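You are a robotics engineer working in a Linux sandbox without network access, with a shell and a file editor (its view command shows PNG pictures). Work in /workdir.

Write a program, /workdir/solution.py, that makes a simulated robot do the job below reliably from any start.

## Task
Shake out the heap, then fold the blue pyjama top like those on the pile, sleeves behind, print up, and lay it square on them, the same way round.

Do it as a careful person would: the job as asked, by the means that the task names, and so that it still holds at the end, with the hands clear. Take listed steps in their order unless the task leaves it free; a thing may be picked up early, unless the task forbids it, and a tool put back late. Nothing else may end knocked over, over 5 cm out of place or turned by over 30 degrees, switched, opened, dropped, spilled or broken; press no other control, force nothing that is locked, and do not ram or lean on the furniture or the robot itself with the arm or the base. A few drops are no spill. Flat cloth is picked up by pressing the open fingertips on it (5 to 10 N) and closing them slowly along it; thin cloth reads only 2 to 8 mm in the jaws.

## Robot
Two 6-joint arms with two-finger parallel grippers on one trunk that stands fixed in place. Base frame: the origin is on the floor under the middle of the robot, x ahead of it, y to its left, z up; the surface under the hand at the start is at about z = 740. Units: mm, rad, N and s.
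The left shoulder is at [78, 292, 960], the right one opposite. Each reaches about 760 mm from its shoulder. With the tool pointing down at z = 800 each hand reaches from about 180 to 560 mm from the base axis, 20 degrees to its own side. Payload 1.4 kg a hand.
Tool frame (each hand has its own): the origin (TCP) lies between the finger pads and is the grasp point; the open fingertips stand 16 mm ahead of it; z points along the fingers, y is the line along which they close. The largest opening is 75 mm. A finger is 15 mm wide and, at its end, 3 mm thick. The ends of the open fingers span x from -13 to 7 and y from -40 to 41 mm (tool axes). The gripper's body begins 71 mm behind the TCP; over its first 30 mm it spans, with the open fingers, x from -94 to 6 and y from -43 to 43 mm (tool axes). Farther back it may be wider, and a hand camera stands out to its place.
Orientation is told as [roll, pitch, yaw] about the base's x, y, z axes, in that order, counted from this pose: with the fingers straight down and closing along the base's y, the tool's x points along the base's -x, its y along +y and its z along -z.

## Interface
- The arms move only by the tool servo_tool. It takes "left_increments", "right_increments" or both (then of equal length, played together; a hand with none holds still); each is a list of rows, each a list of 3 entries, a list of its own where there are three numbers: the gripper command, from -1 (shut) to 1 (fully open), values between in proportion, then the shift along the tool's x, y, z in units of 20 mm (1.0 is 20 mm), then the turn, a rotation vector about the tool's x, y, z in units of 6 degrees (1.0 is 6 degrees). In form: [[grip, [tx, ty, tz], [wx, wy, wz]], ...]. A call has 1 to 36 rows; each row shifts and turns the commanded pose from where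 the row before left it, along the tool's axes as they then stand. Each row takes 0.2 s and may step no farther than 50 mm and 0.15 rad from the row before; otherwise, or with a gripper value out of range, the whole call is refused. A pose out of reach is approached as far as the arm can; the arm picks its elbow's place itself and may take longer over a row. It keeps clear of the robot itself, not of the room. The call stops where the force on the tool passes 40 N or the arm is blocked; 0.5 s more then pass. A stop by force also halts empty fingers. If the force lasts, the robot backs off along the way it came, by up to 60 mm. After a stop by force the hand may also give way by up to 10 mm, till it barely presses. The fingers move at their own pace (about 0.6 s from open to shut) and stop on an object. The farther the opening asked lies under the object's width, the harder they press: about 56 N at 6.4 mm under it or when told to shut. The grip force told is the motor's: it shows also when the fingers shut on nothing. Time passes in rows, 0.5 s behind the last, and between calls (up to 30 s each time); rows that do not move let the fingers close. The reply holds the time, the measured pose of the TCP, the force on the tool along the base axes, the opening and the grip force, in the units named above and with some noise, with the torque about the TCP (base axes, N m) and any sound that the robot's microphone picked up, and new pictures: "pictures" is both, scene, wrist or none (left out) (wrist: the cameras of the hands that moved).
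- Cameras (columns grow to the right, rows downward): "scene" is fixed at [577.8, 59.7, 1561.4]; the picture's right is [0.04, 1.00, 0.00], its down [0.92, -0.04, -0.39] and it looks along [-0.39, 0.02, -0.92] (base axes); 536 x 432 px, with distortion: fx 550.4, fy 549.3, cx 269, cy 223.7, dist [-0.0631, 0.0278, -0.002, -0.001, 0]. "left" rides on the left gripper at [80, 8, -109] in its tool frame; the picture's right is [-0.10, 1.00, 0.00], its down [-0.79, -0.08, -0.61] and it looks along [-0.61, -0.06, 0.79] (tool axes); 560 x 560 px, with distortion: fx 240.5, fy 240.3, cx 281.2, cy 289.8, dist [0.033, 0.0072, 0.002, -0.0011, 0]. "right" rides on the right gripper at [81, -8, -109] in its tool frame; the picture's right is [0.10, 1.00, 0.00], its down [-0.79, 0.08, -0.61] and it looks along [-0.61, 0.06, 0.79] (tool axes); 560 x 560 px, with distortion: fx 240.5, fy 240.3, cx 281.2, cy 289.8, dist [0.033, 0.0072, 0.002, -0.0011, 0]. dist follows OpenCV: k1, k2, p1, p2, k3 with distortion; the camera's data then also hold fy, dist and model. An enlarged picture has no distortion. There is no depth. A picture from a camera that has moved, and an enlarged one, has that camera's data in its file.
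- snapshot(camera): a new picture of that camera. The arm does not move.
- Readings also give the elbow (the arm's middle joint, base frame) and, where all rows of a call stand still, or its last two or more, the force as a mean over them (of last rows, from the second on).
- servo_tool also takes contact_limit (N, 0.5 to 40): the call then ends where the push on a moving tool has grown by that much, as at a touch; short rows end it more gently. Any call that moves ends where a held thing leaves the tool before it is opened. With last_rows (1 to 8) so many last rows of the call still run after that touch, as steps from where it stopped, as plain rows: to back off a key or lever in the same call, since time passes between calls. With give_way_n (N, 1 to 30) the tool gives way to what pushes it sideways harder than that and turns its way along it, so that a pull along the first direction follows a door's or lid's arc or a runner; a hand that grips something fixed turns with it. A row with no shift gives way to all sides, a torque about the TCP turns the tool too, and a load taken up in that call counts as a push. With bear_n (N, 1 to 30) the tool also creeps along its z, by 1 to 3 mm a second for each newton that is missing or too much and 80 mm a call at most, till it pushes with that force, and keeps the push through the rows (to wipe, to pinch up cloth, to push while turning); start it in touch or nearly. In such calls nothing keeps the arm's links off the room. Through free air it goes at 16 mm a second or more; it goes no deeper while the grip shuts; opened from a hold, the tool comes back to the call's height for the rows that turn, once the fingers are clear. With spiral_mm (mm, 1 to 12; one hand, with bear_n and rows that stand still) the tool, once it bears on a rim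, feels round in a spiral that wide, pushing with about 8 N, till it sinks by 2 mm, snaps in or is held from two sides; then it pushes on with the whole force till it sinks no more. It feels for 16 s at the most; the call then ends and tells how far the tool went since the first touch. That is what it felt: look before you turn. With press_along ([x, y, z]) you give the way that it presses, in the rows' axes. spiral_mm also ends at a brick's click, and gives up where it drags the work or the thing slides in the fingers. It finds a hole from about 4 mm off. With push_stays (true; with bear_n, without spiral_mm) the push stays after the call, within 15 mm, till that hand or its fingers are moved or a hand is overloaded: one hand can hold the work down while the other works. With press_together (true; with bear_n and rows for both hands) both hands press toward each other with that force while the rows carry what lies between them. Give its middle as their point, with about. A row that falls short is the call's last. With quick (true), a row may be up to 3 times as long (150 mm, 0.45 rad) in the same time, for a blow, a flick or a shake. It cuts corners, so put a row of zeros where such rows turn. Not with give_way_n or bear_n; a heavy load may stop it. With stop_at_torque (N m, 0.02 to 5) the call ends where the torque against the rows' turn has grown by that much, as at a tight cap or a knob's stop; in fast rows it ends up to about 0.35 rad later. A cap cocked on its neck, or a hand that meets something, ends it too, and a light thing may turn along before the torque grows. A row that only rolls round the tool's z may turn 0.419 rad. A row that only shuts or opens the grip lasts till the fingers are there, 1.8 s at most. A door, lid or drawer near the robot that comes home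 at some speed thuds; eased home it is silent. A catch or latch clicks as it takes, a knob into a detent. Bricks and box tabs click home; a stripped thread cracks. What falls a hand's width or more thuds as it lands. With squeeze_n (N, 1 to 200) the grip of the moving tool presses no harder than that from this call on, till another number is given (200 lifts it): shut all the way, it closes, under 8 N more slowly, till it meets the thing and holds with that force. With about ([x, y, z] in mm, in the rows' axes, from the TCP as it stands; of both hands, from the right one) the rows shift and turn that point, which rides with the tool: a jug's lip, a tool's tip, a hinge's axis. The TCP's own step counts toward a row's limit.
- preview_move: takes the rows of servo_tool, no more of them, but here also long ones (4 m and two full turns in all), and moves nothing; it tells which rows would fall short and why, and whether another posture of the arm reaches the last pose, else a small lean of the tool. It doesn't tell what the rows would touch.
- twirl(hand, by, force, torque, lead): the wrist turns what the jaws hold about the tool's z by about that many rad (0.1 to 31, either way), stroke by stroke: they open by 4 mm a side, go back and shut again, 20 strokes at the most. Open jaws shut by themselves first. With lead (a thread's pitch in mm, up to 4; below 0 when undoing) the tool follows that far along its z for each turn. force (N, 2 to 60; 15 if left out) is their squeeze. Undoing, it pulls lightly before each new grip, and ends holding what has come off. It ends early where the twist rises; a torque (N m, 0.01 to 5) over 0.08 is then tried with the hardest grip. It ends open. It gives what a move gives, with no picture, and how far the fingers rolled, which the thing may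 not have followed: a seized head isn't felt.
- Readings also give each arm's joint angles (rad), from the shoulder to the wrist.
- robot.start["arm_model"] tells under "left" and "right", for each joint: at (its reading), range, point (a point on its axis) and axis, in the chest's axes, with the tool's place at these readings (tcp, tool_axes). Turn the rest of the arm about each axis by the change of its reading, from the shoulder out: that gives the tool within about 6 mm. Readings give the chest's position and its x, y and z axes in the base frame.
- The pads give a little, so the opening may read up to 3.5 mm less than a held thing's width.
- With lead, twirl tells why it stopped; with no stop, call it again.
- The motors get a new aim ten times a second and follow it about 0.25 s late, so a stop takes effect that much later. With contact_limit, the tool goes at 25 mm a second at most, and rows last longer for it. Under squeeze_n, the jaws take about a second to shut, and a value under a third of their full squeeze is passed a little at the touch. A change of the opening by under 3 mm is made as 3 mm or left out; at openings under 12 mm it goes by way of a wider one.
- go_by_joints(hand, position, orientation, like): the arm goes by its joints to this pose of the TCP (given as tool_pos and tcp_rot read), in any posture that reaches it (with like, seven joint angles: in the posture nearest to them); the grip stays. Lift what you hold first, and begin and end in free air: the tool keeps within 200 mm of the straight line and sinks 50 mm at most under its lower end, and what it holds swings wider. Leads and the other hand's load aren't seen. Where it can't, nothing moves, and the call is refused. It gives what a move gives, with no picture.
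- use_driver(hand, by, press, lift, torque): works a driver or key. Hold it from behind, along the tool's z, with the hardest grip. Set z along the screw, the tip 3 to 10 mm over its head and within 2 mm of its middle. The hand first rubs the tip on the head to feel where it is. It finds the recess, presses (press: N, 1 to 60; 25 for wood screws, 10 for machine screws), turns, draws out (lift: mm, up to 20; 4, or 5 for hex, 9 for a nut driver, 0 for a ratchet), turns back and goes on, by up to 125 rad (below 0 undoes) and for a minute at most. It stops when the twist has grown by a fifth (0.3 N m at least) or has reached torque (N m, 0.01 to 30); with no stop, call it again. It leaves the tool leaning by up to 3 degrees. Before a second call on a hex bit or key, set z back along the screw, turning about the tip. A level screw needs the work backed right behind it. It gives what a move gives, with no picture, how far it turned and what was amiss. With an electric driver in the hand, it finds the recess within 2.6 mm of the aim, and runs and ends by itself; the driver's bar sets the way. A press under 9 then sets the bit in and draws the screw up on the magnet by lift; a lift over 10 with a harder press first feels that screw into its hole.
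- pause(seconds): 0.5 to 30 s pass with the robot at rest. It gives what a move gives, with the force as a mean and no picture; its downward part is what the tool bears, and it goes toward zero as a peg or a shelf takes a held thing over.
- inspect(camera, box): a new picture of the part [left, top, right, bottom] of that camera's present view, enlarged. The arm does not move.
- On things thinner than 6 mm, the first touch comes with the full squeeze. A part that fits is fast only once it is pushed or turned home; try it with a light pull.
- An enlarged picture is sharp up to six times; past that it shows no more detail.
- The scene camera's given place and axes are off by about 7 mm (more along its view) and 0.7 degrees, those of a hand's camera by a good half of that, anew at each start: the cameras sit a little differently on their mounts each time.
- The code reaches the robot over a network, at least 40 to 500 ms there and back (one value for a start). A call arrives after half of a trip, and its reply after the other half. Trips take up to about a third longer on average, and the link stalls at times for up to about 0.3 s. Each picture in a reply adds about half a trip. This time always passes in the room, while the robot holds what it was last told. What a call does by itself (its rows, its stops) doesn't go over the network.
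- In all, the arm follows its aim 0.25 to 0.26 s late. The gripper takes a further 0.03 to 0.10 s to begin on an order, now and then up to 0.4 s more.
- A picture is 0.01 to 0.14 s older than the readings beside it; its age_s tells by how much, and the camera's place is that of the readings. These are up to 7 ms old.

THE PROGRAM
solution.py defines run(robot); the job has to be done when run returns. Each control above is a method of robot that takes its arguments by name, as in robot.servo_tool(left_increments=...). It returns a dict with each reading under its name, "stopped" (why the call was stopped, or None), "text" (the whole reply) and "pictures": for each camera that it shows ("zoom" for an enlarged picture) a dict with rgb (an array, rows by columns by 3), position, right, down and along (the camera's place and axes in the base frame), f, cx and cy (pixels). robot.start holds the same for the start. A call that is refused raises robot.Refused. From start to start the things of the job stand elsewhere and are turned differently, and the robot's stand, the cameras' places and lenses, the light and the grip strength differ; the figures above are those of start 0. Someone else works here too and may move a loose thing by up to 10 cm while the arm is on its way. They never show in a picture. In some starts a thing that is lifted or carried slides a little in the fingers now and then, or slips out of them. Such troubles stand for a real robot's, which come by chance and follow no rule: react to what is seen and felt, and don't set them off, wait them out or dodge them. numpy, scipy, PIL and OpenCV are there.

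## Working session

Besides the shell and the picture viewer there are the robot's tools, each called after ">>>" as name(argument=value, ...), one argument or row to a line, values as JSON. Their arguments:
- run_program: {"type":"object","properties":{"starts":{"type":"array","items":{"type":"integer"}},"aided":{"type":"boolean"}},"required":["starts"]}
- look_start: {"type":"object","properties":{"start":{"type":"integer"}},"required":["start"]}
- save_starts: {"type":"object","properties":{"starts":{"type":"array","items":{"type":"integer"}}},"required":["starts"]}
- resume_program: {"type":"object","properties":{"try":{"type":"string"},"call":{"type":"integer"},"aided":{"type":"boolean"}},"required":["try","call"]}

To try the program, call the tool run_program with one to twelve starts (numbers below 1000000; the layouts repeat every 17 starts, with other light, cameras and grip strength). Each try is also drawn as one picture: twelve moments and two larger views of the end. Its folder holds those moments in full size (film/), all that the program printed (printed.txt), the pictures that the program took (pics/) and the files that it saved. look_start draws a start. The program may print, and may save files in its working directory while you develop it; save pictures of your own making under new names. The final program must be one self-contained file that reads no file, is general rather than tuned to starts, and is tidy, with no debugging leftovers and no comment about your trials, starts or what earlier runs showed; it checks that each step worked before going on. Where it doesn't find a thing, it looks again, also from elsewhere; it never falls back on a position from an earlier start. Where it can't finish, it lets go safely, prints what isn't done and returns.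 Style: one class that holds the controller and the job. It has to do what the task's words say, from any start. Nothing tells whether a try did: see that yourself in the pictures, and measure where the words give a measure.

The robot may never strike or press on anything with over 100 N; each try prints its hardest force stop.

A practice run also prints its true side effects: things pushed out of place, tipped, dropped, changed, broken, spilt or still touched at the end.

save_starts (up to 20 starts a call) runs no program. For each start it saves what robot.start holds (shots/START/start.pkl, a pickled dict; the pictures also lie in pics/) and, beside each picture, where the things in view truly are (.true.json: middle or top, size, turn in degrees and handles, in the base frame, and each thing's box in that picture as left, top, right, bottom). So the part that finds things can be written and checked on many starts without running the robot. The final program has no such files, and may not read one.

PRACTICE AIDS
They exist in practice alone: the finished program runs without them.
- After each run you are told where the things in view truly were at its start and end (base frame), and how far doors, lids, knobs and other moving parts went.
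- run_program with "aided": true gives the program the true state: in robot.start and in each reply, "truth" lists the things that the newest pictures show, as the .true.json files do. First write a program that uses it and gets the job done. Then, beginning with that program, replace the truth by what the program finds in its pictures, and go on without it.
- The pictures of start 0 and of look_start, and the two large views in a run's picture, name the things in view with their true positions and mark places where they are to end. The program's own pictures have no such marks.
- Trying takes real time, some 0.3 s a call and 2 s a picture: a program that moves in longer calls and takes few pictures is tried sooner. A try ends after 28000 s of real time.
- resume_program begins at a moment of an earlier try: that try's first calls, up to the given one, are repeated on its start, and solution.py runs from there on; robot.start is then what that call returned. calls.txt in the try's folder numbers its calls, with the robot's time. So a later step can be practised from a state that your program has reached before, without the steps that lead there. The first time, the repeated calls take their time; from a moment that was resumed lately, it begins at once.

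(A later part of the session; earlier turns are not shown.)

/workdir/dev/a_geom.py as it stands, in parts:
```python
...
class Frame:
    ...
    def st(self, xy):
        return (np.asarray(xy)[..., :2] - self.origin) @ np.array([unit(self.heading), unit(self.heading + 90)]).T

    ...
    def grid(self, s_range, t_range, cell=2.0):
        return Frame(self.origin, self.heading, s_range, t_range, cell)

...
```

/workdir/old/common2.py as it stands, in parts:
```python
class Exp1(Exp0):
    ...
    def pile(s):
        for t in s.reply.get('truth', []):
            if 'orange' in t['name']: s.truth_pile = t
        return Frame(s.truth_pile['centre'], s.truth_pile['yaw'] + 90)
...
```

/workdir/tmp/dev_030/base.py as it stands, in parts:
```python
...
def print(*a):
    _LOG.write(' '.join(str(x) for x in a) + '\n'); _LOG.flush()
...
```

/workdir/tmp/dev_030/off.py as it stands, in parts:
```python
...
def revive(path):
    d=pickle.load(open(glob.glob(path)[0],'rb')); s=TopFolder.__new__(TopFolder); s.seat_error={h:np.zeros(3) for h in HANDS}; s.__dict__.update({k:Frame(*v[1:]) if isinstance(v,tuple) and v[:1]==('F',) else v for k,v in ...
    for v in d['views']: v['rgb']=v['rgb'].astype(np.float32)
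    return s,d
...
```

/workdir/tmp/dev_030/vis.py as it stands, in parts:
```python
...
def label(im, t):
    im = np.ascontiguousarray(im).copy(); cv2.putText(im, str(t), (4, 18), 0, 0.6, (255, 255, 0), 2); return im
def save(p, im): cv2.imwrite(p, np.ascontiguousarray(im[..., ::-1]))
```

>>> run_program(
  starts=[86,94,93,95,87,92,84,85,90,81,82,88],
  aided=true,
)

```text
start 86: the program ran to its end; ended at 530 s after 219 calls; force stops 0; side effects: none; picture: runs/050_start86/film.png
truly, at the start (base frame, mm): blue pyjama top middle [393.0, -330.0, 771.0], its own corners (two of the hem, then the upper outer ends) [[326.0, -289.0, 741.0], [390.0, -325.0, 742.0], [373.0, -442.0, 741.0], [395.0, -238.0, 741.0]], the middle of its top edge [446.0, -401.0, 745.0], 21% lying open
truly, at the end (base frame, mm): blue pyjama top middle [477.0, -238.0, 749.0], its own corners (two of the hem, then the upper outer ends) [[281.0, -129.0, 753.0], [307.0, -364.0, 758.0], [641.0, -423.0, 748.0], [547.0, -36.0, 746.0]], the middle of its top edge [641.0, -224.0, 742.0], 78% lying open

start 94: the program ran to its end; ended at 337 s after 151 calls; force stops 0; side effects: none; picture: runs/050_start94/film.png
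truly, at the start (base frame, mm): blue pyjama top middle [443.0, 264.0, 771.0], its own corners (two of the hem, then the upper outer ends) [[382.0, 216.0, 741.0], [437.0, 263.0, 742.0], [541.0, 207.0, 741.0], [357.0, 298.0, 741.0]], the middle of its top edge [528.0, 290.0, 745.0], 20% lying open
truly, at the end (base frame, mm): blue pyjama top middle [761.0, -288.0, 793.0], its own corners (two of the hem, then the upper outer ends) [[793.0, -184.0, 783.0], [870.0, -223.0, 783.0], [754.0, -257.0, 787.0], [786.0, -290.0, 782.0]], the middle of its top edge [813.0, -202.0, 788.0], 30% lying open; folded orange pyjama top middle [776.0, -278.0, 771.0], turned -33.0 degrees; folded green pyjama top middle [770.0, -270.0, 750.0], turned -44.0 degrees

start 93: the program ran to its end; ended at 390 s after 160 calls; force stops 0; side effects: none; picture: runs/050_start93/film.png
truly, at the start (base frame, mm): blue pyjama top middle [493.0, 34.0, 771.0], its own corners (two of the hem, then the upper outer ends) [[421.0, 4.0, 741.0], [488.0, 35.0, 742.0], [572.0, -48.0, 741.0], [420.0, 90.0, 741.0]], the middle of its top edge [582.0, 36.0, 745.0], 21% lying open
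truly, at the end (base frame, mm): blue pyjama top middle [474.0, -611.0, 798.0], its own corners (two of the hem, then the upper outer ends) [[501.0, -684.0, 783.0], [450.0, -625.0, 800.0], [523.0, -552.0, 787.0], [526.0, -653.0, 783.0]], the middle of its top edge [604.0, -568.0, 783.0], 27% lying open

start 95: the program ran to its end; ended at 316 s after 164 calls; force stops 0; side effects: none; picture: runs/050_start95/film.png
truly, at the start (base frame, mm): blue pyjama top middle [433.0, 95.0, 771.0], its own corners (two of the hem, then the upper outer ends) [[355.0, 85.0, 741.0], [427.0, 97.0, 742.0], [487.0, -5.0, 741.0], [376.0, 168.0, 741.0]], the middle of its top edge [519.0, 74.0, 745.0], 20% lying open
truly, at the end (base frame, mm): blue pyjama top middle [527.0, -657.0, 794.0], its own corners (two of the hem, then the upper outer ends) [[610.0, -645.0, 790.0], [654.0, -696.0, 783.0], [565.0, -627.0, 800.0], [514.0, -700.0, 782.0]], the middle of its top edge [631.0, -620.0, 786.0], 28% lying open

start 87: the program ran to its end; ended at 488 s after 273 calls; force stops 0; side effects: pyjama pile was pushed out of place; picture: runs/050_start87/film.png
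truly, at the start (base frame, mm): blue pyjama top middle [428.0, 15.0, 771.0], its own corners (two of the hem, then the upper outer ends) [[379.0, 75.0, 741.0], [427.0, 20.0, 742.0], [373.0, -85.0, 741.0], [461.0, 102.0, 741.0]], the middle of its top edge [456.0, -69.0, 745.0], 21% lying open
truly, at the end (base frame, mm): blue pyjama top middle [413.0, -578.0, 796.0], its own corners (two of the hem, then the upper outer ends) [[469.0, -647.0, 783.0], [475.0, -643.0, 786.0], [458.0, -575.0, 798.0], [375.0, -611.0, 782.0]], the middle of its top edge [493.0, -658.0, 791.0], 27% lying open; folded orange pyjama top middle [411.0, -600.0, 771.0], turned -133.0 degrees; folded green pyjama top middle [414.0, -600.0, 750.0], turned -134.0 degrees

start 92: the program ran to its end; ended at 453 s after 183 calls; force stops 0; side effects: pyjama top is still touched; picture: runs/050_start92/film.png
truly, at the start (base frame, mm): blue pyjama top middle [496.0, 72.0, 771.0], its own corners (two of the hem, then the upper outer ends) [[459.0, 140.0, 741.0], [496.0, 77.0, 742.0], [422.0, -15.0, 741.0], [544.0, 151.0, 741.0]], the middle of its top edge [507.0, -16.0, 745.0], 20% lying open
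truly, at the end (base frame, mm): blue pyjama top middle [40.0, -535.0, 796.0], its own corners (two of the hem, then the upper outer ends) [[15.0, -579.0, 787.0], [26.0, -482.0, 790.0], [126.0, -551.0, 785.0], [36.0, -598.0, 782.0]], the middle of its top edge [156.0, -583.0, 763.0], 29% lying open

start 84: the program ran to its end; ended at 387 s after 199 calls; force stops 1, the hardest at 40 N; side effects: none; picture: runs/050_start84/film.png
truly, at the start (base frame, mm): blue pyjama top middle [383.0, -106.0, 771.0], its own corners (two of the hem, then the upper outer ends) [[341.0, -41.0, 741.0], [383.0, -101.0, 742.0], [317.0, -198.0, 741.0], [425.0, -24.0, 741.0]], the middle of its top edge [401.0, -193.0, 745.0], 20% lying open
truly, at the end (base frame, mm): blue pyjama top middle [24.0, -588.0, 794.0], its own corners (two of the hem, then the upper outer ends) [[145.0, -628.0, 773.0], [98.0, -650.0, 784.0], [58.0, -551.0, 796.0], [16.0, -620.0, 783.0]], the middle of its top edge [88.0, -675.0, 795.0], 27% lying open

start 85: the program ran to its end; ended at 309 s after 155 calls; force stops 0; side effects: none; picture: runs/050_start85/film.png
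truly, at the start (base frame, mm): blue pyjama top middle [461.0, 95.0, 771.0], its own corners (two of the hem, then the upper outer ends) [[383.0, 87.0, 741.0], [456.0, 97.0, 742.0], [514.0, -5.0, 741.0], [406.0, 170.0, 741.0]], the middle of its top edge [546.0, 72.0, 745.0], 20% lying open
truly, at the end (base frame, mm): blue pyjama top middle [529.0, -500.0, 793.0], its own corners (two of the hem, then the upper outer ends) [[640.0, -459.0, 783.0], [632.0, -530.0, 783.0], [553.0, -476.0, 788.0], [551.0, -537.0, 783.0]], the middle of its top edge [632.0, -503.0, 798.0], 27% lying open

start 90: the program ran to its end; ended at 361 s after 177 calls; force stops 0; side effects: none; picture: runs/050_start90/film.png
truly, at the start (base frame, mm): blue pyjama top middle [436.0, 78.0, 771.0], its own corners (two of the hem, then the upper outer ends) [[358.0, 70.0, 741.0], [431.0, 80.0, 742.0], [488.0, -23.0, 741.0], [381.0, 153.0, 741.0]], the middle of its top edge [521.0, 55.0, 745.0], 20% lying open
truly, at the end (base frame, mm): blue pyjama top middle [314.0, -697.0, 793.0], its own corners (two of the hem, then the upper outer ends) [[411.0, -712.0, 783.0], [415.0, -755.0, 783.0], [371.0, -673.0, 790.0], [313.0, -749.0, 782.0]], the middle of its top edge [423.0, -707.0, 790.0], 27% lying open

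start 81: the program ran to its end; ended at 337 s after 167 calls; force stops 1, the hardest at 40 N; side effects: none; picture: runs/050_start81/film.png
truly, at the start (base frame, mm): blue pyjama top middle [455.0, 94.0, 771.0], its own corners (two of the hem, then the upper outer ends) [[377.0, 92.0, 741.0], [450.0, 96.0, 742.0], [499.0, -11.0, 741.0], [407.0, 173.0, 741.0]], the middle of its top edge [538.0, 63.0, 745.0], 21% lying open
truly, at the end (base frame, mm): blue pyjama top middle [498.0, -614.0, 797.0], its own corners (two of the hem, then the upper outer ends) [[488.0, -687.0, 783.0], [448.0, -611.0, 788.0], [541.0, -587.0, 800.0], [564.0, -655.0, 783.0]], the middle of its top edge [636.0, -618.0, 782.0], 29% lying open

start 82: the program ran to its end; ended at 408 s after 199 calls; force stops 0; side effects: none; picture: runs/050_start82/film.png
truly, at the start (base frame, mm): blue pyjama top middle [373.0, 100.0, 771.0], its own corners (two of the hem, then the upper outer ends) [[295.0, 90.0, 741.0], [367.0, 102.0, 742.0], [428.0, 1.0, 741.0], [315.0, 173.0, 741.0]], the middle of its top edge [459.0, 80.0, 745.0], 20% lying open
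truly, at the end (base frame, mm): blue pyjama top middle [477.0, -651.0, 799.0], its own corners (two of the hem, then the upper outer ends) [[567.0, -690.0, 783.0], [567.0, -702.0, 784.0], [532.0, -650.0, 796.0], [458.0, -672.0, 784.0]], the middle of its top edge [579.0, -671.0, 796.0], 26% lying open

start 88: the program ran to its end; ended at 373 s after 206 calls; force stops 0; side effects: none; picture: runs/050_start88/film.png
truly, at the start (base frame, mm): blue pyjama top middle [360.0, 139.0, 771.0], its own corners (two of the hem, then the upper outer ends) [[291.0, 101.0, 741.0], [354.0, 139.0, 742.0], [447.0, 66.0, 741.0], [280.0, 186.0, 741.0]], the middle of its top edge [447.0, 151.0, 745.0], 21% lying open
truly, at the end (base frame, mm): blue pyjama top middle [379.0, -491.0, 795.0], its own corners (two of the hem, then the upper outer ends) [[468.0, -545.0, 786.0], [410.0, -578.0, 785.0], [415.0, -499.0, 791.0], [357.0, -514.0, 786.0]], the middle of its top edge [477.0, -538.0, 791.0], 28% lying open; folded orange pyjama top middle [388.0, -504.0, 771.0], turned -127.0 degrees; folded green pyjama top middle [390.0, -500.0, 750.0], turned -134.0 degrees
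```

```bash
cd /workdir; export OMP_NUM_THREADS=1; for d in runs/050_start*; do echo "== $(basename $d) pushes $(grep -c '^push to' $d/log.txt)"; grep -h -E "SETBACK|EXC|^laid|^LAY |^SCORE|stopped in|thin|missed" $d/log.txt | sed 's/ own .*//; s/(the readings.*//' | cut -c1-190;  grep -h '^score' $d/log.txt | tail -1 | sed 's/ own .*//'; done; python3 dev/st.py 050 '*' 'end,push:-1' 1.9 8
```

```text
== 050_start81 pushes 6
LAY corners [[89, -81], [79, 105], [-138, 93], [-103, -63]] neck [95. -6.] top 836.0
laid 0 [-2.2 -2.2  7.8] error [-17.  -18.7  15.5]
LAY corners [[105, -92], [102, 88], [-133, 79], [-86, -73]] neck [109. -20.] top 835.0
laid 1 [13.1 14.5 -6.2] error [-10.9  -8.4  12.5]
LAY corners [[114, -102], [108, 81], [-136, 64], [-78, -83]] neck [118. -28.] top 835.0
laid 2 [ 20.7  20.4 -15. ] error [-4.7  1.3  4.1]
SCORE corners [[115, -101], [108, 81], [-137, 65], [-81, -84]] neck [116. -26.] top 835.0
t 241.9 real 1002 ['stopped in row 1 (right hand): the force on the tool passed its limit at 40 N 
score corners [[-83, -90], [115, -102], [104, 83], [-139, 57]] neck [118. -24.] top 834.0
== 050_start82 pushes 10
LAY corners [[94, -77], [99, 78], [-125, 76], [-111, -65]] neck [82. 17.] top 832.0
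laid 0 [-6.2 -6.2  7. ] error [-6.9 -7.  -4.7]
SCORE corners [[96, -81], [100, 79], [-125, 78], [-111, -69]] neck [82. 21.] top 831.0
score corners [[99, -80], [92, 77], [-131, 58], [-111, -79]] neck [78. 18.] top 830.0
== 050_start84 pushes 9
LAY corners [[106, -85], [126, 88], [-82, 95], [-103, -57]] neck [109. -12.] top 823.0
laid 0 [ 2.  2. 12.] error [ 2.8 16.7 -6.7]
LAY corners [[99, -79], [119, 93], [-89, 105], [-107, -51]] neck [105.  -6.] top 821.0
laid 1 [ -0.5 -13.   18.1] error [-2.9  7.  -4.3]
SCORE corners [[107, -72], [118, 96], [-90, 106], [-107, -56]] neck [105.  -1.] top 818.0
t 352.1 real 1538 ['stopped in row 1 (right hand): the force on the tool passed its limit at 40 N 
score corners [[-106, -68], [109, -73], [117, 97], [-93, 95]] neck [105.  -2.] top 818.0
== 050_start85 pushes 6
LAY corners [[99, -78], [113, 98], [-97, 100], [-103, -64]] neck [98.  6.] top 820.0
laid 0 [-3.2 -3.2  5. ] error [-0.8  6.3 -0.9]
SCORE corners [[99, -78], [112, 100], [-97, 101], [-104, -63]] neck [98. 12.] top 819.0
score corners [[101, -69], [105, 106], [-99, 105], [-106, -60]] neck [96. 22.] top 816.0
== 050_start86 pushes 0
SETBACK the fold across the top is not straight
SETBACK the top does not lie flat
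missed ['left']
missed ['left']
missed ['left']
SETBACK a pinch finds no cloth
SETBACK the hem does not lie free
SETBACK the hem does not lie free
SETBACK the top does not lie flat
SETBACK the top does not lie flat
EXC Unfinished('the top is not folded') [('run', 1526), ('work', 1470)]
== 050_start87 pushes 20
LAY corners [[113, -73], [120, 95], [-93, 100], [-106, -62]] neck [106.  -1.] top 819.0
laid 0 [-4.2 -4.2 11. ] error [ 5.2 16.6 -2.7]
LAY corners [[107, -63], [108, 85], [-105, 107], [-110, -51]] neck [99.  7.] top 824.0
laid 1 [ -8.9 -19.2  13.5] error [-5.9 -3.1 -5.1]
SCORE corners [[107, -60], [106, 89], [-106, 110], [-104, -65]] neck [98. 13.] top 821.0
EXC Unfinished('the pile is 354 mm and 29 degrees from where it lay') [('run', 1526), ('work', 1472), ('return_pile', 1532), ('return_pile', 1221)]
score corners [[-101, -71], [111, -57], [104, 88], [-105, 106]] neck [100.  14.] top 821.0
== 050_start88 pushes 11
LAY corners [[93, -78], [105, 93], [-110, 86], [-112, -75]] neck [90. 27.] top 820.0
laid 0 [-2.6 -2.6  5.4] error [-4.6  0.4  0.5]
SCORE corners [[93, -76], [106, 94], [-109, 90], [-114, -76]] neck [90. 29.] top 816.0
score corners [[105, -68], [105, 92], [-107, 91], [-114, -77]] neck [92. 26.] top 815.0
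== 050_start90 pushes 7
LAY corners [[92, -79], [94, 100], [-121, 91], [-111, -64]] neck [91. 22.] top 815.0
laid 0 [-2.8 -2.8 10. ] error [-10.1  -9.1  -1.7]
LAY corners [[101, -76], [103, 97], [-113, 93], [-100, -62]] neck [101.  24.] top 815.0
laid 1 [ 6.3  5.4 11.5] error [-5.  -0.2 -1.7]
SCORE corners [[103, -81], [103, 96], [-112, 95], [-98, -70]] neck [101.  25.] top 813.0
score corners [[102, -82], [99, 96], [-112, 94], [-100, -71]] neck [99. 24.] top 812.0
== 050_start92 pushes 6
LAY corners [[90, -77], [85, 110], [-114, 96], [-99, -60]] neck [94. 21.] top 826.0
laid 0 [ 3.3  3.3 11.8] error [-14.6 -12.7  -6.5]
LAY corners [[103, -70], [95, 115], [-143, 102], [-86, -54]] neck [107.  27.] top 831.0
laid 1 [16.4 14.8 17.6] error [-24.5 -25.4  26.5]
LAY corners [[121, -91], [112, 85], [-129, 77], [-67, -73]] neck [123.   4.] top 833.0
laid 2 [33.5 32.6 -1. ] error [-13.6  -7.8  16.3]
LAY corners [[126, -103], [117, 81], [-124, 69], [-58, -83]] neck [130.  -8.] top 834.0
laid 3 [ 40.   38.  -12.4] error [-6.6  3.7 10.3]
SCORE corners [[-61, -86], [129, -99], [122, 78], [-125, 71]] neck [121.  -2.] top 834.0
score corners [[-66, -98], [127, -106], [120, 72], [-127, 58]] neck [119.  -7.] top 833.0
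== 050_start93 pushes 5
LAY corners [[86, -73], [77, 104], [-151, 81], [-98, -59]] neck [90.  8.] top 831.0
laid 0 [-1.4 -1.4  7.7] error [-24.2 -30.2  19.2]
LAY corners [[110, -93], [104, 88], [-127, 63], [-75, -78]] neck [116. -11.] top 835.0
laid 1 [20.4 25.7 -9.6] error [-0.8 10.  12.6]
LAY corners [[110, -102], [104, 69], [-133, 51], [-74, -88]] neck [115. -21.] top 835.0
laid 2 [ 20.9  18.7 -18.4] error [-1.3  8.7  9.6]
SCORE corners [[107, -111], [103, 71], [-134, 53], [-75, -87]] neck [115. -17.] top 836.0
score corners [[-74, -98], [108, -106], [100, 68], [-137, 47]] neck [111. -20.] top 835.0
== 050_start94 pushes 4
LAY corners [[91, -88], [107, 100], [-114, 103], [-113, -77]] neck [86.  6.] top 823.0
laid 0 [-4.2 -4.2  4.2] error [-6.6 -4.2  2.9]
SCORE corners [[88, -93], [106, 98], [-114, 105], [-109, -82]] neck [86.  9.] top 815.0
EXC Unfinished('the pile is 52 mm and 13 degrees from where it lay') [('run', 1526), ('work', 1472), ('return_pile', 1532), ('return_pile', 1221)]
score corners [[-105, -92], [93, -92], [98, 103], [-119, 97]] neck [84. 10.] top 816.0
== 050_start95 pushes 7
LAY corners [[90, -90], [87, 99], [-103, 100], [-107, -64]] neck [98. 19.] top 832.0
laid 0 [-3.8 -3.8  8.1] error [-4.9 -1.3 -3.4]
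SCORE corners [[98, -88], [104, 82], [-109, 94], [-108, -64]] neck [98. 25.] top 830.0
score corners [[-92, -76], [100, -90], [99, 84], [-113, 89]] neck [99. 23.] top 827.0
```

View /workdir/tmp/a.png

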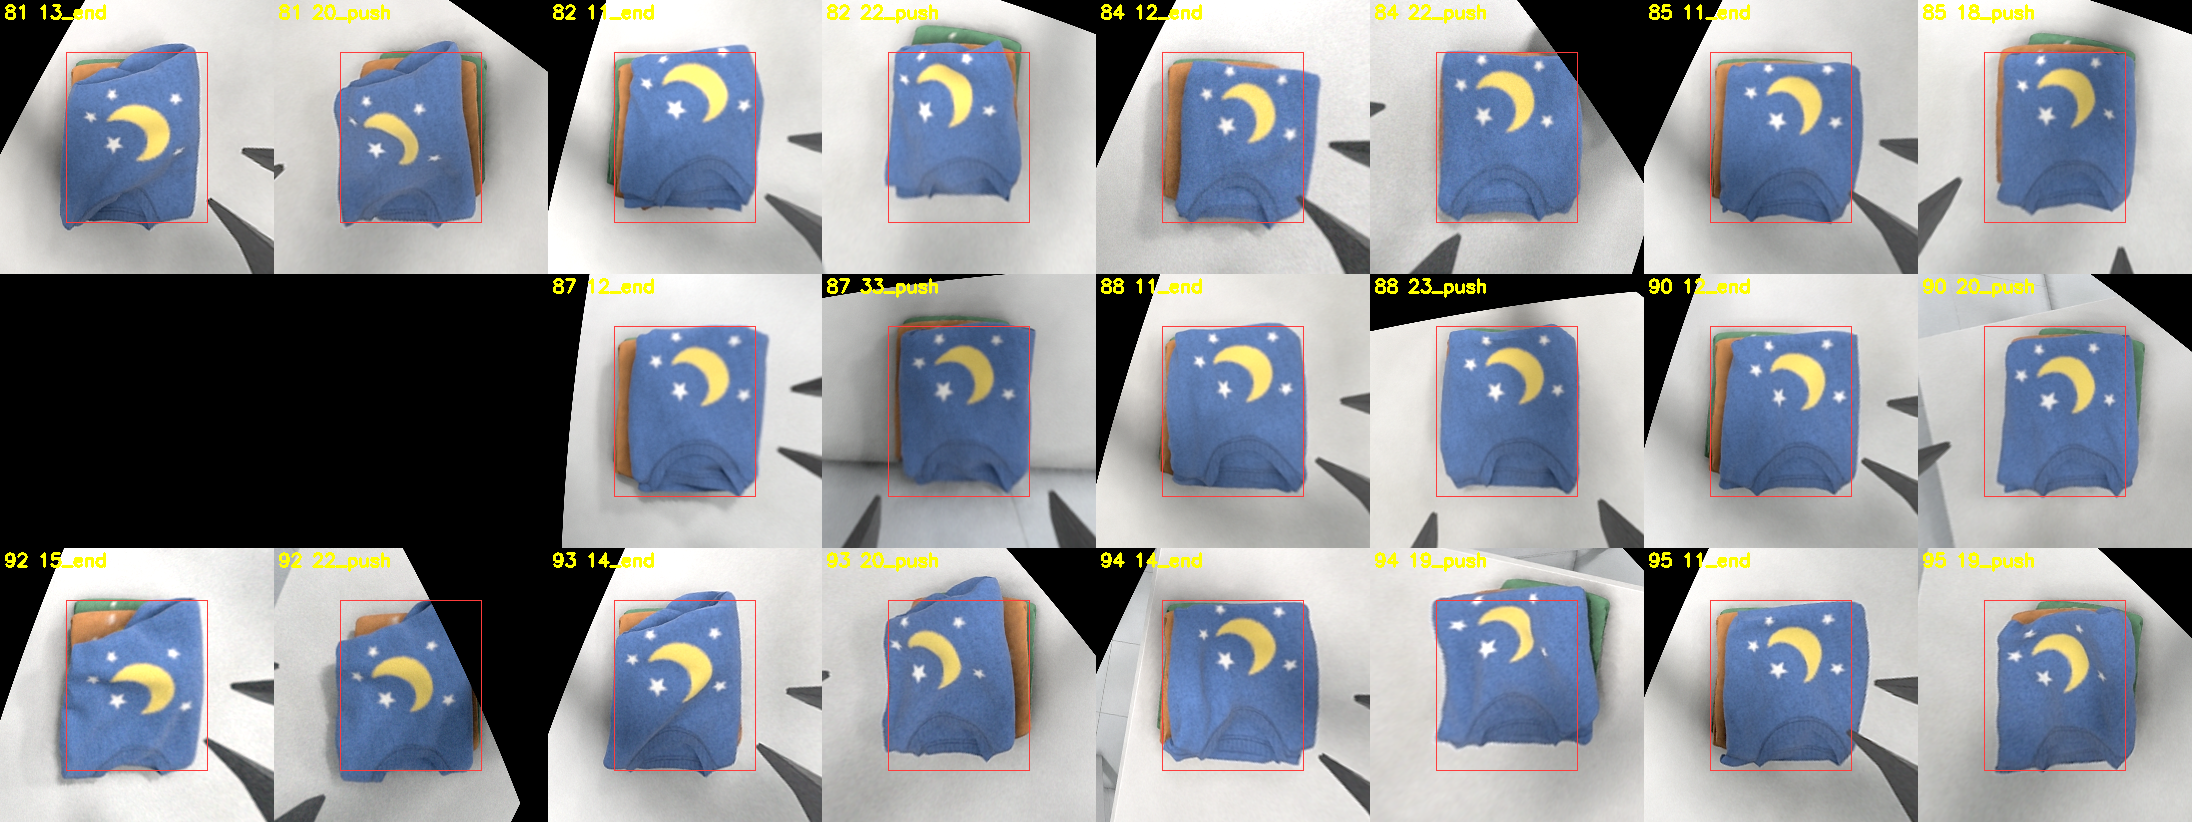

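```bash
cd /workdir; export OMP_NUM_THREADS=1; for k in 81 92 93 82 95 84 85 87 88 90 94; do echo "== $k $(grep -h HALF runs/050_start$k/log.txt | tail -1)"; awk '/^HALF/{buf=""} {buf=buf"\n"$0} /^LAY /{print buf; exit}' runs/050_start$k/log.txt | grep -E "^shift|^t " | tail -6 | sed 's/real [0-9]*//' | cut -c1-170 | sed -n '2,6p'; done 2>&1 | head -70; cat > tmp/lv.py <<'E'
exec(open('/workdir/dev/off.py').read())
ims=[]
for k in sys.argv[2].split(','):
    f=sorted(glob.glob(f'runs/{sys.argv[1]}_start{k}/*_lay.pkl'))[0]; s,d=revive(f)
    for v in d['views']: ims.append(label(cv2.resize(((v['rgb']).clip(0,2)**0.7*235).clip(0,255).astype(np.uint8)[60:500,60:500],(330,330)),k+' '+v['camera']))
    print(k,{h:s.pile.st(p).round() for h,p in d['tips'].items()})
save('tmp/b.png',grid(ims,6))
E
python3 tmp/lv.py 050 81,92,93,82,95,84,85,87,88;  python3 dev/st.py 050 81,92,93,82,95,84,85,87,88,90,94 'hem:-1' 1.6 6
```

```text
== 81 HALF L 216 skew -1.4 packet [   4. -209.] [217. 183.] body 4.0
t 166.3   | l [394 178 747] e[ 8 -3 10] F[-3  1  6] g43.8 | r [491  13 748] e[ 1  3 14] F[-2 -1  3] g43.8
t 172.3   | l [394 178 741] e[16 -8 16] F[-2  0  6] g5.8 | r [491  13 732] e[ 6 10 28] F[-4 -1  7] g3.0
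t 175.4   | l [ 426  193 1096] e[ 1 -2 -8] F[-3  1 -6] g5.3 | r [ 517   39 1093] e[ -1  -1 -16] F[ 1  0 -1] g3.0
t 180.4   | l [ 375 -230 1138] e[1 2 0] F[-3  7 -5] g5.1 | r [ 484 -371 1142] e[-2  1 -1] F[-3  2 -3] g3.0
t 187.2   | l [ 364 -226  805] e[4 1 6] F[-2  5  2] g5.0 | r [ 474 -362  809] e[ 0  2 -3] F[3 0 0] g3.0
== 92 HALF L 220 skew 2.5 packet [   3. -215.] [222. 186.] body 3.0
t 214.9   | l [393 194 747] e[10 -3 11] F[0 0 5] g43.7 | r [501  23 748] e[ 2  4 13] F[-9 -4  4] g43.9
t 221.2   | l [393 194 742] e[14 -7 15] F[-1  0  7] g5.2 | r [501  23 731] e[ 8 10 29] F[-2  0  7] g4.3
t 225.0   | l [ 426  213 1096] e[ 1  0 -9] F[ 0  0 -2] g3.1 | r [ 528   51 1092] e[ -2   1 -17] F[9 6 4] g4.3
t 230.3   | l [ 339 -167 1140] e[-3  0  0] F[-3  5 -4] g3.1 | r [ 461 -315 1141] e[-1  1 -4] F[-2  1 -3] g4.3
t 237.4   | l [ 330 -164  809] e[5 2 6] F[-2  8  2] g3.1 | r [ 455 -305  811] e[-1  4 -4] F[ 4  0 -1] g4.3
== 93 HALF L 212 skew -0.9 packet [  -3. -208.] [213. 210.] body -3.0
t 199.5   | l [392 173 747] e[ 9 -4 13] F[-2  1  6] g44.2 | r [492  11 748] e[ 0  5 17] F[2 1 6] g44.0
t 205.8   | l [392 173 744] e[14 -8 16] F[-3 -1  6] g4.8 | r [492  11 735] e[ 1  8 28] F[-4 -2  8] g4.2
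t 209.0   | l [ 425  190 1096] e[ 0 -1 -7] F[ 0  1 -2] g4.5 | r [ 517   36 1093] e[ -2  -1 -17] F[-5 -5 -5] g4.2
t 214.0   | l [ 365 -207 1138] e[-1  2  0] F[-1  4 -4] g4.5 | r [ 477 -347 1141] e[-4  0  3] F[-5  1 -4] g4.2
t 221.2   | l [ 356 -203  808] e[5 1 9] F[-1  5  1] g3.1 | r [ 470 -339  811] e[0 4 0] F[2 0 0] g4.2
== 82 HALF L 209 skew 4.0 packet [  -3. -217.] [214. 211.] body -3.0
t 180.9   | l [389 179 747] e[10 -5 12] F[-1  0  6] g44.5 | r [485  11 748] e[ 1  3 14] F[-1  0  4] g43.7
t 183.5   | l [389 179 743] e[14 -8 15] F[-2  0  8] g2.8 | r [485  11 732] e[ 9 10 28] F[1 1 8] g4.2
t 186.7   | l [ 424  193 1096] e[  1  -3 -10] F[ 2  0 -2] g2.8 | r [ 513   32 1093] e[ -2   2 -19] F[ 0  1 -2] g3.9
t 191.6   | l [ 362 -200 1139] e[-1  2  3] F[-1  6 -3] g2.8 | r [ 450 -363 1141] e[-2  3 -1] F[-4  2 -4] g3.9
t 198.9   | l [ 352 -196  806] e[ 3 -1 10] F[0 0 1] g2.8 | r [ 444 -352  810] e[ 0  4 -3] F[ 3  0 -2] g3.9
== 95 HALF L 219 skew -0.6 packet [   5. -213.] [220. 181.] body 5.0
t 168.3   | l [398 179 747] e[ 4 -1  9] F[-1  0  4] g43.9 | r [492   7 748] e[ 3  2 13] F[-2  0  3] g44.5
t 170.5   | l [398 179 739] e[15 -5 15] F[0 0 5] g1.9 | r [492   7 731] e[ 8  9 28] F[-3 -1  8] g4.0
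t 173.8   | l [ 421  195 1096] e[-3 -2 -1] F[-4  2 -5] g1.9 | r [ 525   37 1093] e[ -2   2 -20] F[ 0  0 -3] g3.6
t 178.4   | l [ 384 -216 1138] e[-4  1  1] F[-1  6 -4] g1.9 | r [ 484 -377 1141] e[-2 -1 -1] F[0 1 0] g3.6
t 185.2   | l [ 375 -211  809] e[ 3  1 12] F[0 2 1] g1.9 | r [ 477 -369  811] e[3 5 0] F[1 0 0] g3.6
== 84 HALF L 214 skew 1.0 packet [   4. -190.] [216. 204.] body 4.0
t 176.4   | l [371 108 747] e[ 7 -4  9] F[-1 -1  5] g43.9 | r [450 -62 748] e[ 2  1 14] F[0 0 3] g43.9
t 178.8   | l [371 108 739] e[  7 -11  16] F[-3  2  9] g2.0 | r [450 -62 736] e[ 6  3 24] F[ 1  2 10] g5.4
t 181.8   | l [ 404  123 1096] e[-1  0  1] F[2 0 1] g2.0 | r [ 481  -48 1094] e[  0   1 -12] F[ 0 -1 -2] g5.4
t 186.4   | l [ 355 -246 1137] e[1 3 1] F[-2  6 -4] g2.0 | r [ 442 -409 1145] e[ 0  4 -7] F[-2  0 -2] g5.4
t 193.5   | l [ 349 -239  812] e[ 7  1 13] F[-1  2  2] g2.0 | r [ 428 -405  803] e[3 0 3] F[1 0 2] g5.1
== 85 HALF L 211 skew 0.3 packet [   1. -210.] [213. 231.] body 1.0
t 165.6   | l [404 175 747] e[ 8 -2 11] F[-3  1  7] g43.9 | r [503  13 747] e[ 2  3 16] F[-3 -2  4] g43.9
t 171.7   | l [404 175 741] e[15 -7 17] F[-3  2  8] g3.1 | r [503  13 734] e[ 8 10 29] F[-2 -2  7] g6.5
t 174.8   | l [ 432  192 1096] e[-1  1 -3] F[1 0 1] g3.1 | r [ 533   44 1092] e[ -3   3 -17] F[-5 -3 -5] g6.1
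t 179.7   | l [ 380 -224 1138] e[-2  2  0] F[-3  7 -4] g2.7 | r [ 476 -378 1141] e[-3  3 -3] F[-1  0 -1] g6.1
t 186.6   | l [ 371 -219  809] e[4 0 6] F[ 1 -1  1] g2.7 | r [ 468 -370  811] e[3 7 0] F[4 0 0] g6.1
== 87 HALF L 216 skew -0.1 packet [  -4. -209.] [217. 187.] body -4.0
t 174.4   | l [368 147 747] e[ 9 -8 13] F[-2  0  6] g43.5 | r [469 -11 748] e[ 3  2 14] F[1 1 4] g44.4
t 180.3   | l [368 147 745] e[ 13 -11  15] F[-2  0  7] g4.5 | r [469 -11 731] e[ 9  7 29] F[-1  0  9] g5.4
t 183.2   | l [ 404  163 1096] e[ 0 -3 -8] F[-2  1 -6] g4.2 | r [ 495    4 1093] e[  0   1 -18] F[-6 -6 -7] g5.1
t 187.9   | l [ 341 -176 1139] e[ 0 -1  1] F[ 0  2 -2] g4.2 | r [ 414 -346 1142] e[  1   1 -10] F[ 0  1 -2] g5.1
t 194.8   | l [ 337 -168  811] e[ 5 -3  6] F[ 2 -2  1] g4.2 | r [ 405 -336  807] e[2 2 2] F[1 2 2] g5.1
== 88 HALF L 209 skew -0.5 packet [   2. -224.] [210. 174.] body 2.0
t 154.1   | l [377 172 748] e[ 9 -4 12] F[-3  0  9] g43.7 | r [463   5 748] e[ 3  2 13] F[1 2 4] g43.9
t 160.1   | l [377 172 745] e[14 -8 15] F[-2  0  8] g5.8 | r [463   5 731] e[17 12 29] F[1 0 8] g8.1
t 163.1   | l [ 408  186 1096] e[-2 -2 -2] F[-3  1 -4] g5.5 | r [ 495   23 1093] e[ -2  -3 -19] F[-4 -3 -4] g7.4
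t 168.1   | l [ 350 -206 1139] e[-1 -3  3] F[-2  7 -4] g5.5 | r [ 437 -369 1142] e[ 1 -1 -6] F[-1  1 -3] g7.4
t 175.0   | l [ 341 -201  808] e[3 0 7] F[-1  2  2] g3.5 | r [ 432 -360  811] e[ 4  6 -2] F[ 4  0 -1] g7.4
== 90 HALF L 211 skew 2.2 packet [   3. -206.] [214. 213.] body 3.0
t 172.3   | l [396 169 747] e[11 -5 14] F[-2  0  9] g43.8 | r [499   0 748] e[ 3  2 13] F[-2  0  3] g44.0
t 178.4   | l [396 169 745] e[15 -7 17] F[-1  1  6] g4.2 | r [499   0 731] e[12 10 29] F[-7 -3  8] g4.5
t 181.6   | l [ 427  187 1096] e[ 0  1 -6] F[ 5 -1  2] g4.0 | r [ 526   24 1093] e[  0  -2 -21] F[ 0 -1 -2] g4.2
t 186.4   | l [ 360 -190 1139] e[2 2 3] F[-1  1  0] g4.0 | r [ 467 -349 1141] e[-1  0 -1] F[-5  1 -5] g4.2
t 193.3   | l [ 353 -186  809] e[5 2 9] F[-1  8  2] g4.0 | r [ 461 -340  810] e[ 1  2 -2] F[ 3  0 -1] g4.2
== 94 HALF L 213 skew -2.0 packet [  -0. -204.] [215. 200.] body -0.0
t 223.0   | l [373 228 748] e[ 4  2 12] F[-1  0  9] g44.6 | r [476  78 748] e[ 3  5 19] F[0 0 3] g43.9
t 225.6   | l [373 228 747] e[ 7 -2 12] F[-2  0  9] g4.6 | r [476  78 736] e[ 8 12 29] F[-2 -1  5] g4.3
t 228.9   | l [ 398  258 1095] e[  0  -7 -12] F[ 2  0 -2] g4.3 | r [ 504  105 1092] e[ -1   6 -14] F[-4 -5 -5] g4.3
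t 233.5   | l [ 425  -88 1140] e[ 3 -1 -1] F[-2  4 -6] g4.3 | r [ 566 -210 1140] e[-7  8  0] F[-4  1 -2] g4.3
t 240.7   | l [416 -88 810] e[ 2 -1  3] F[ 1 -2  1] g4.0 | r [ 559 -201  811] e[ 0 12  0] F[5 1 0] g4.0
81 {'left': array([-76., -59.]), 'right': array([ 83., -70.])}
92 {'left': array([-86., -63.]), 'right': array([ 83., -65.])}
93 {'left': array([-78., -70.]), 'right': array([ 79., -69.])}
82 {'left': array([-96., -75.]), 'right': array([ 66., -70.])}
95 {'left': array([-83., -59.]), 'right': array([ 87., -66.])}
84 {'left': array([-89., -48.]), 'right': array([ 83., -65.])}
85 {'left': array([-77., -58.]), 'right': array([ 81., -67.])}
87 {'left': array([-85., -70.]), 'right': array([ 78., -65.])}
88 {'left': array([-95., -70.]), 'right': array([ 69., -67.])}
```

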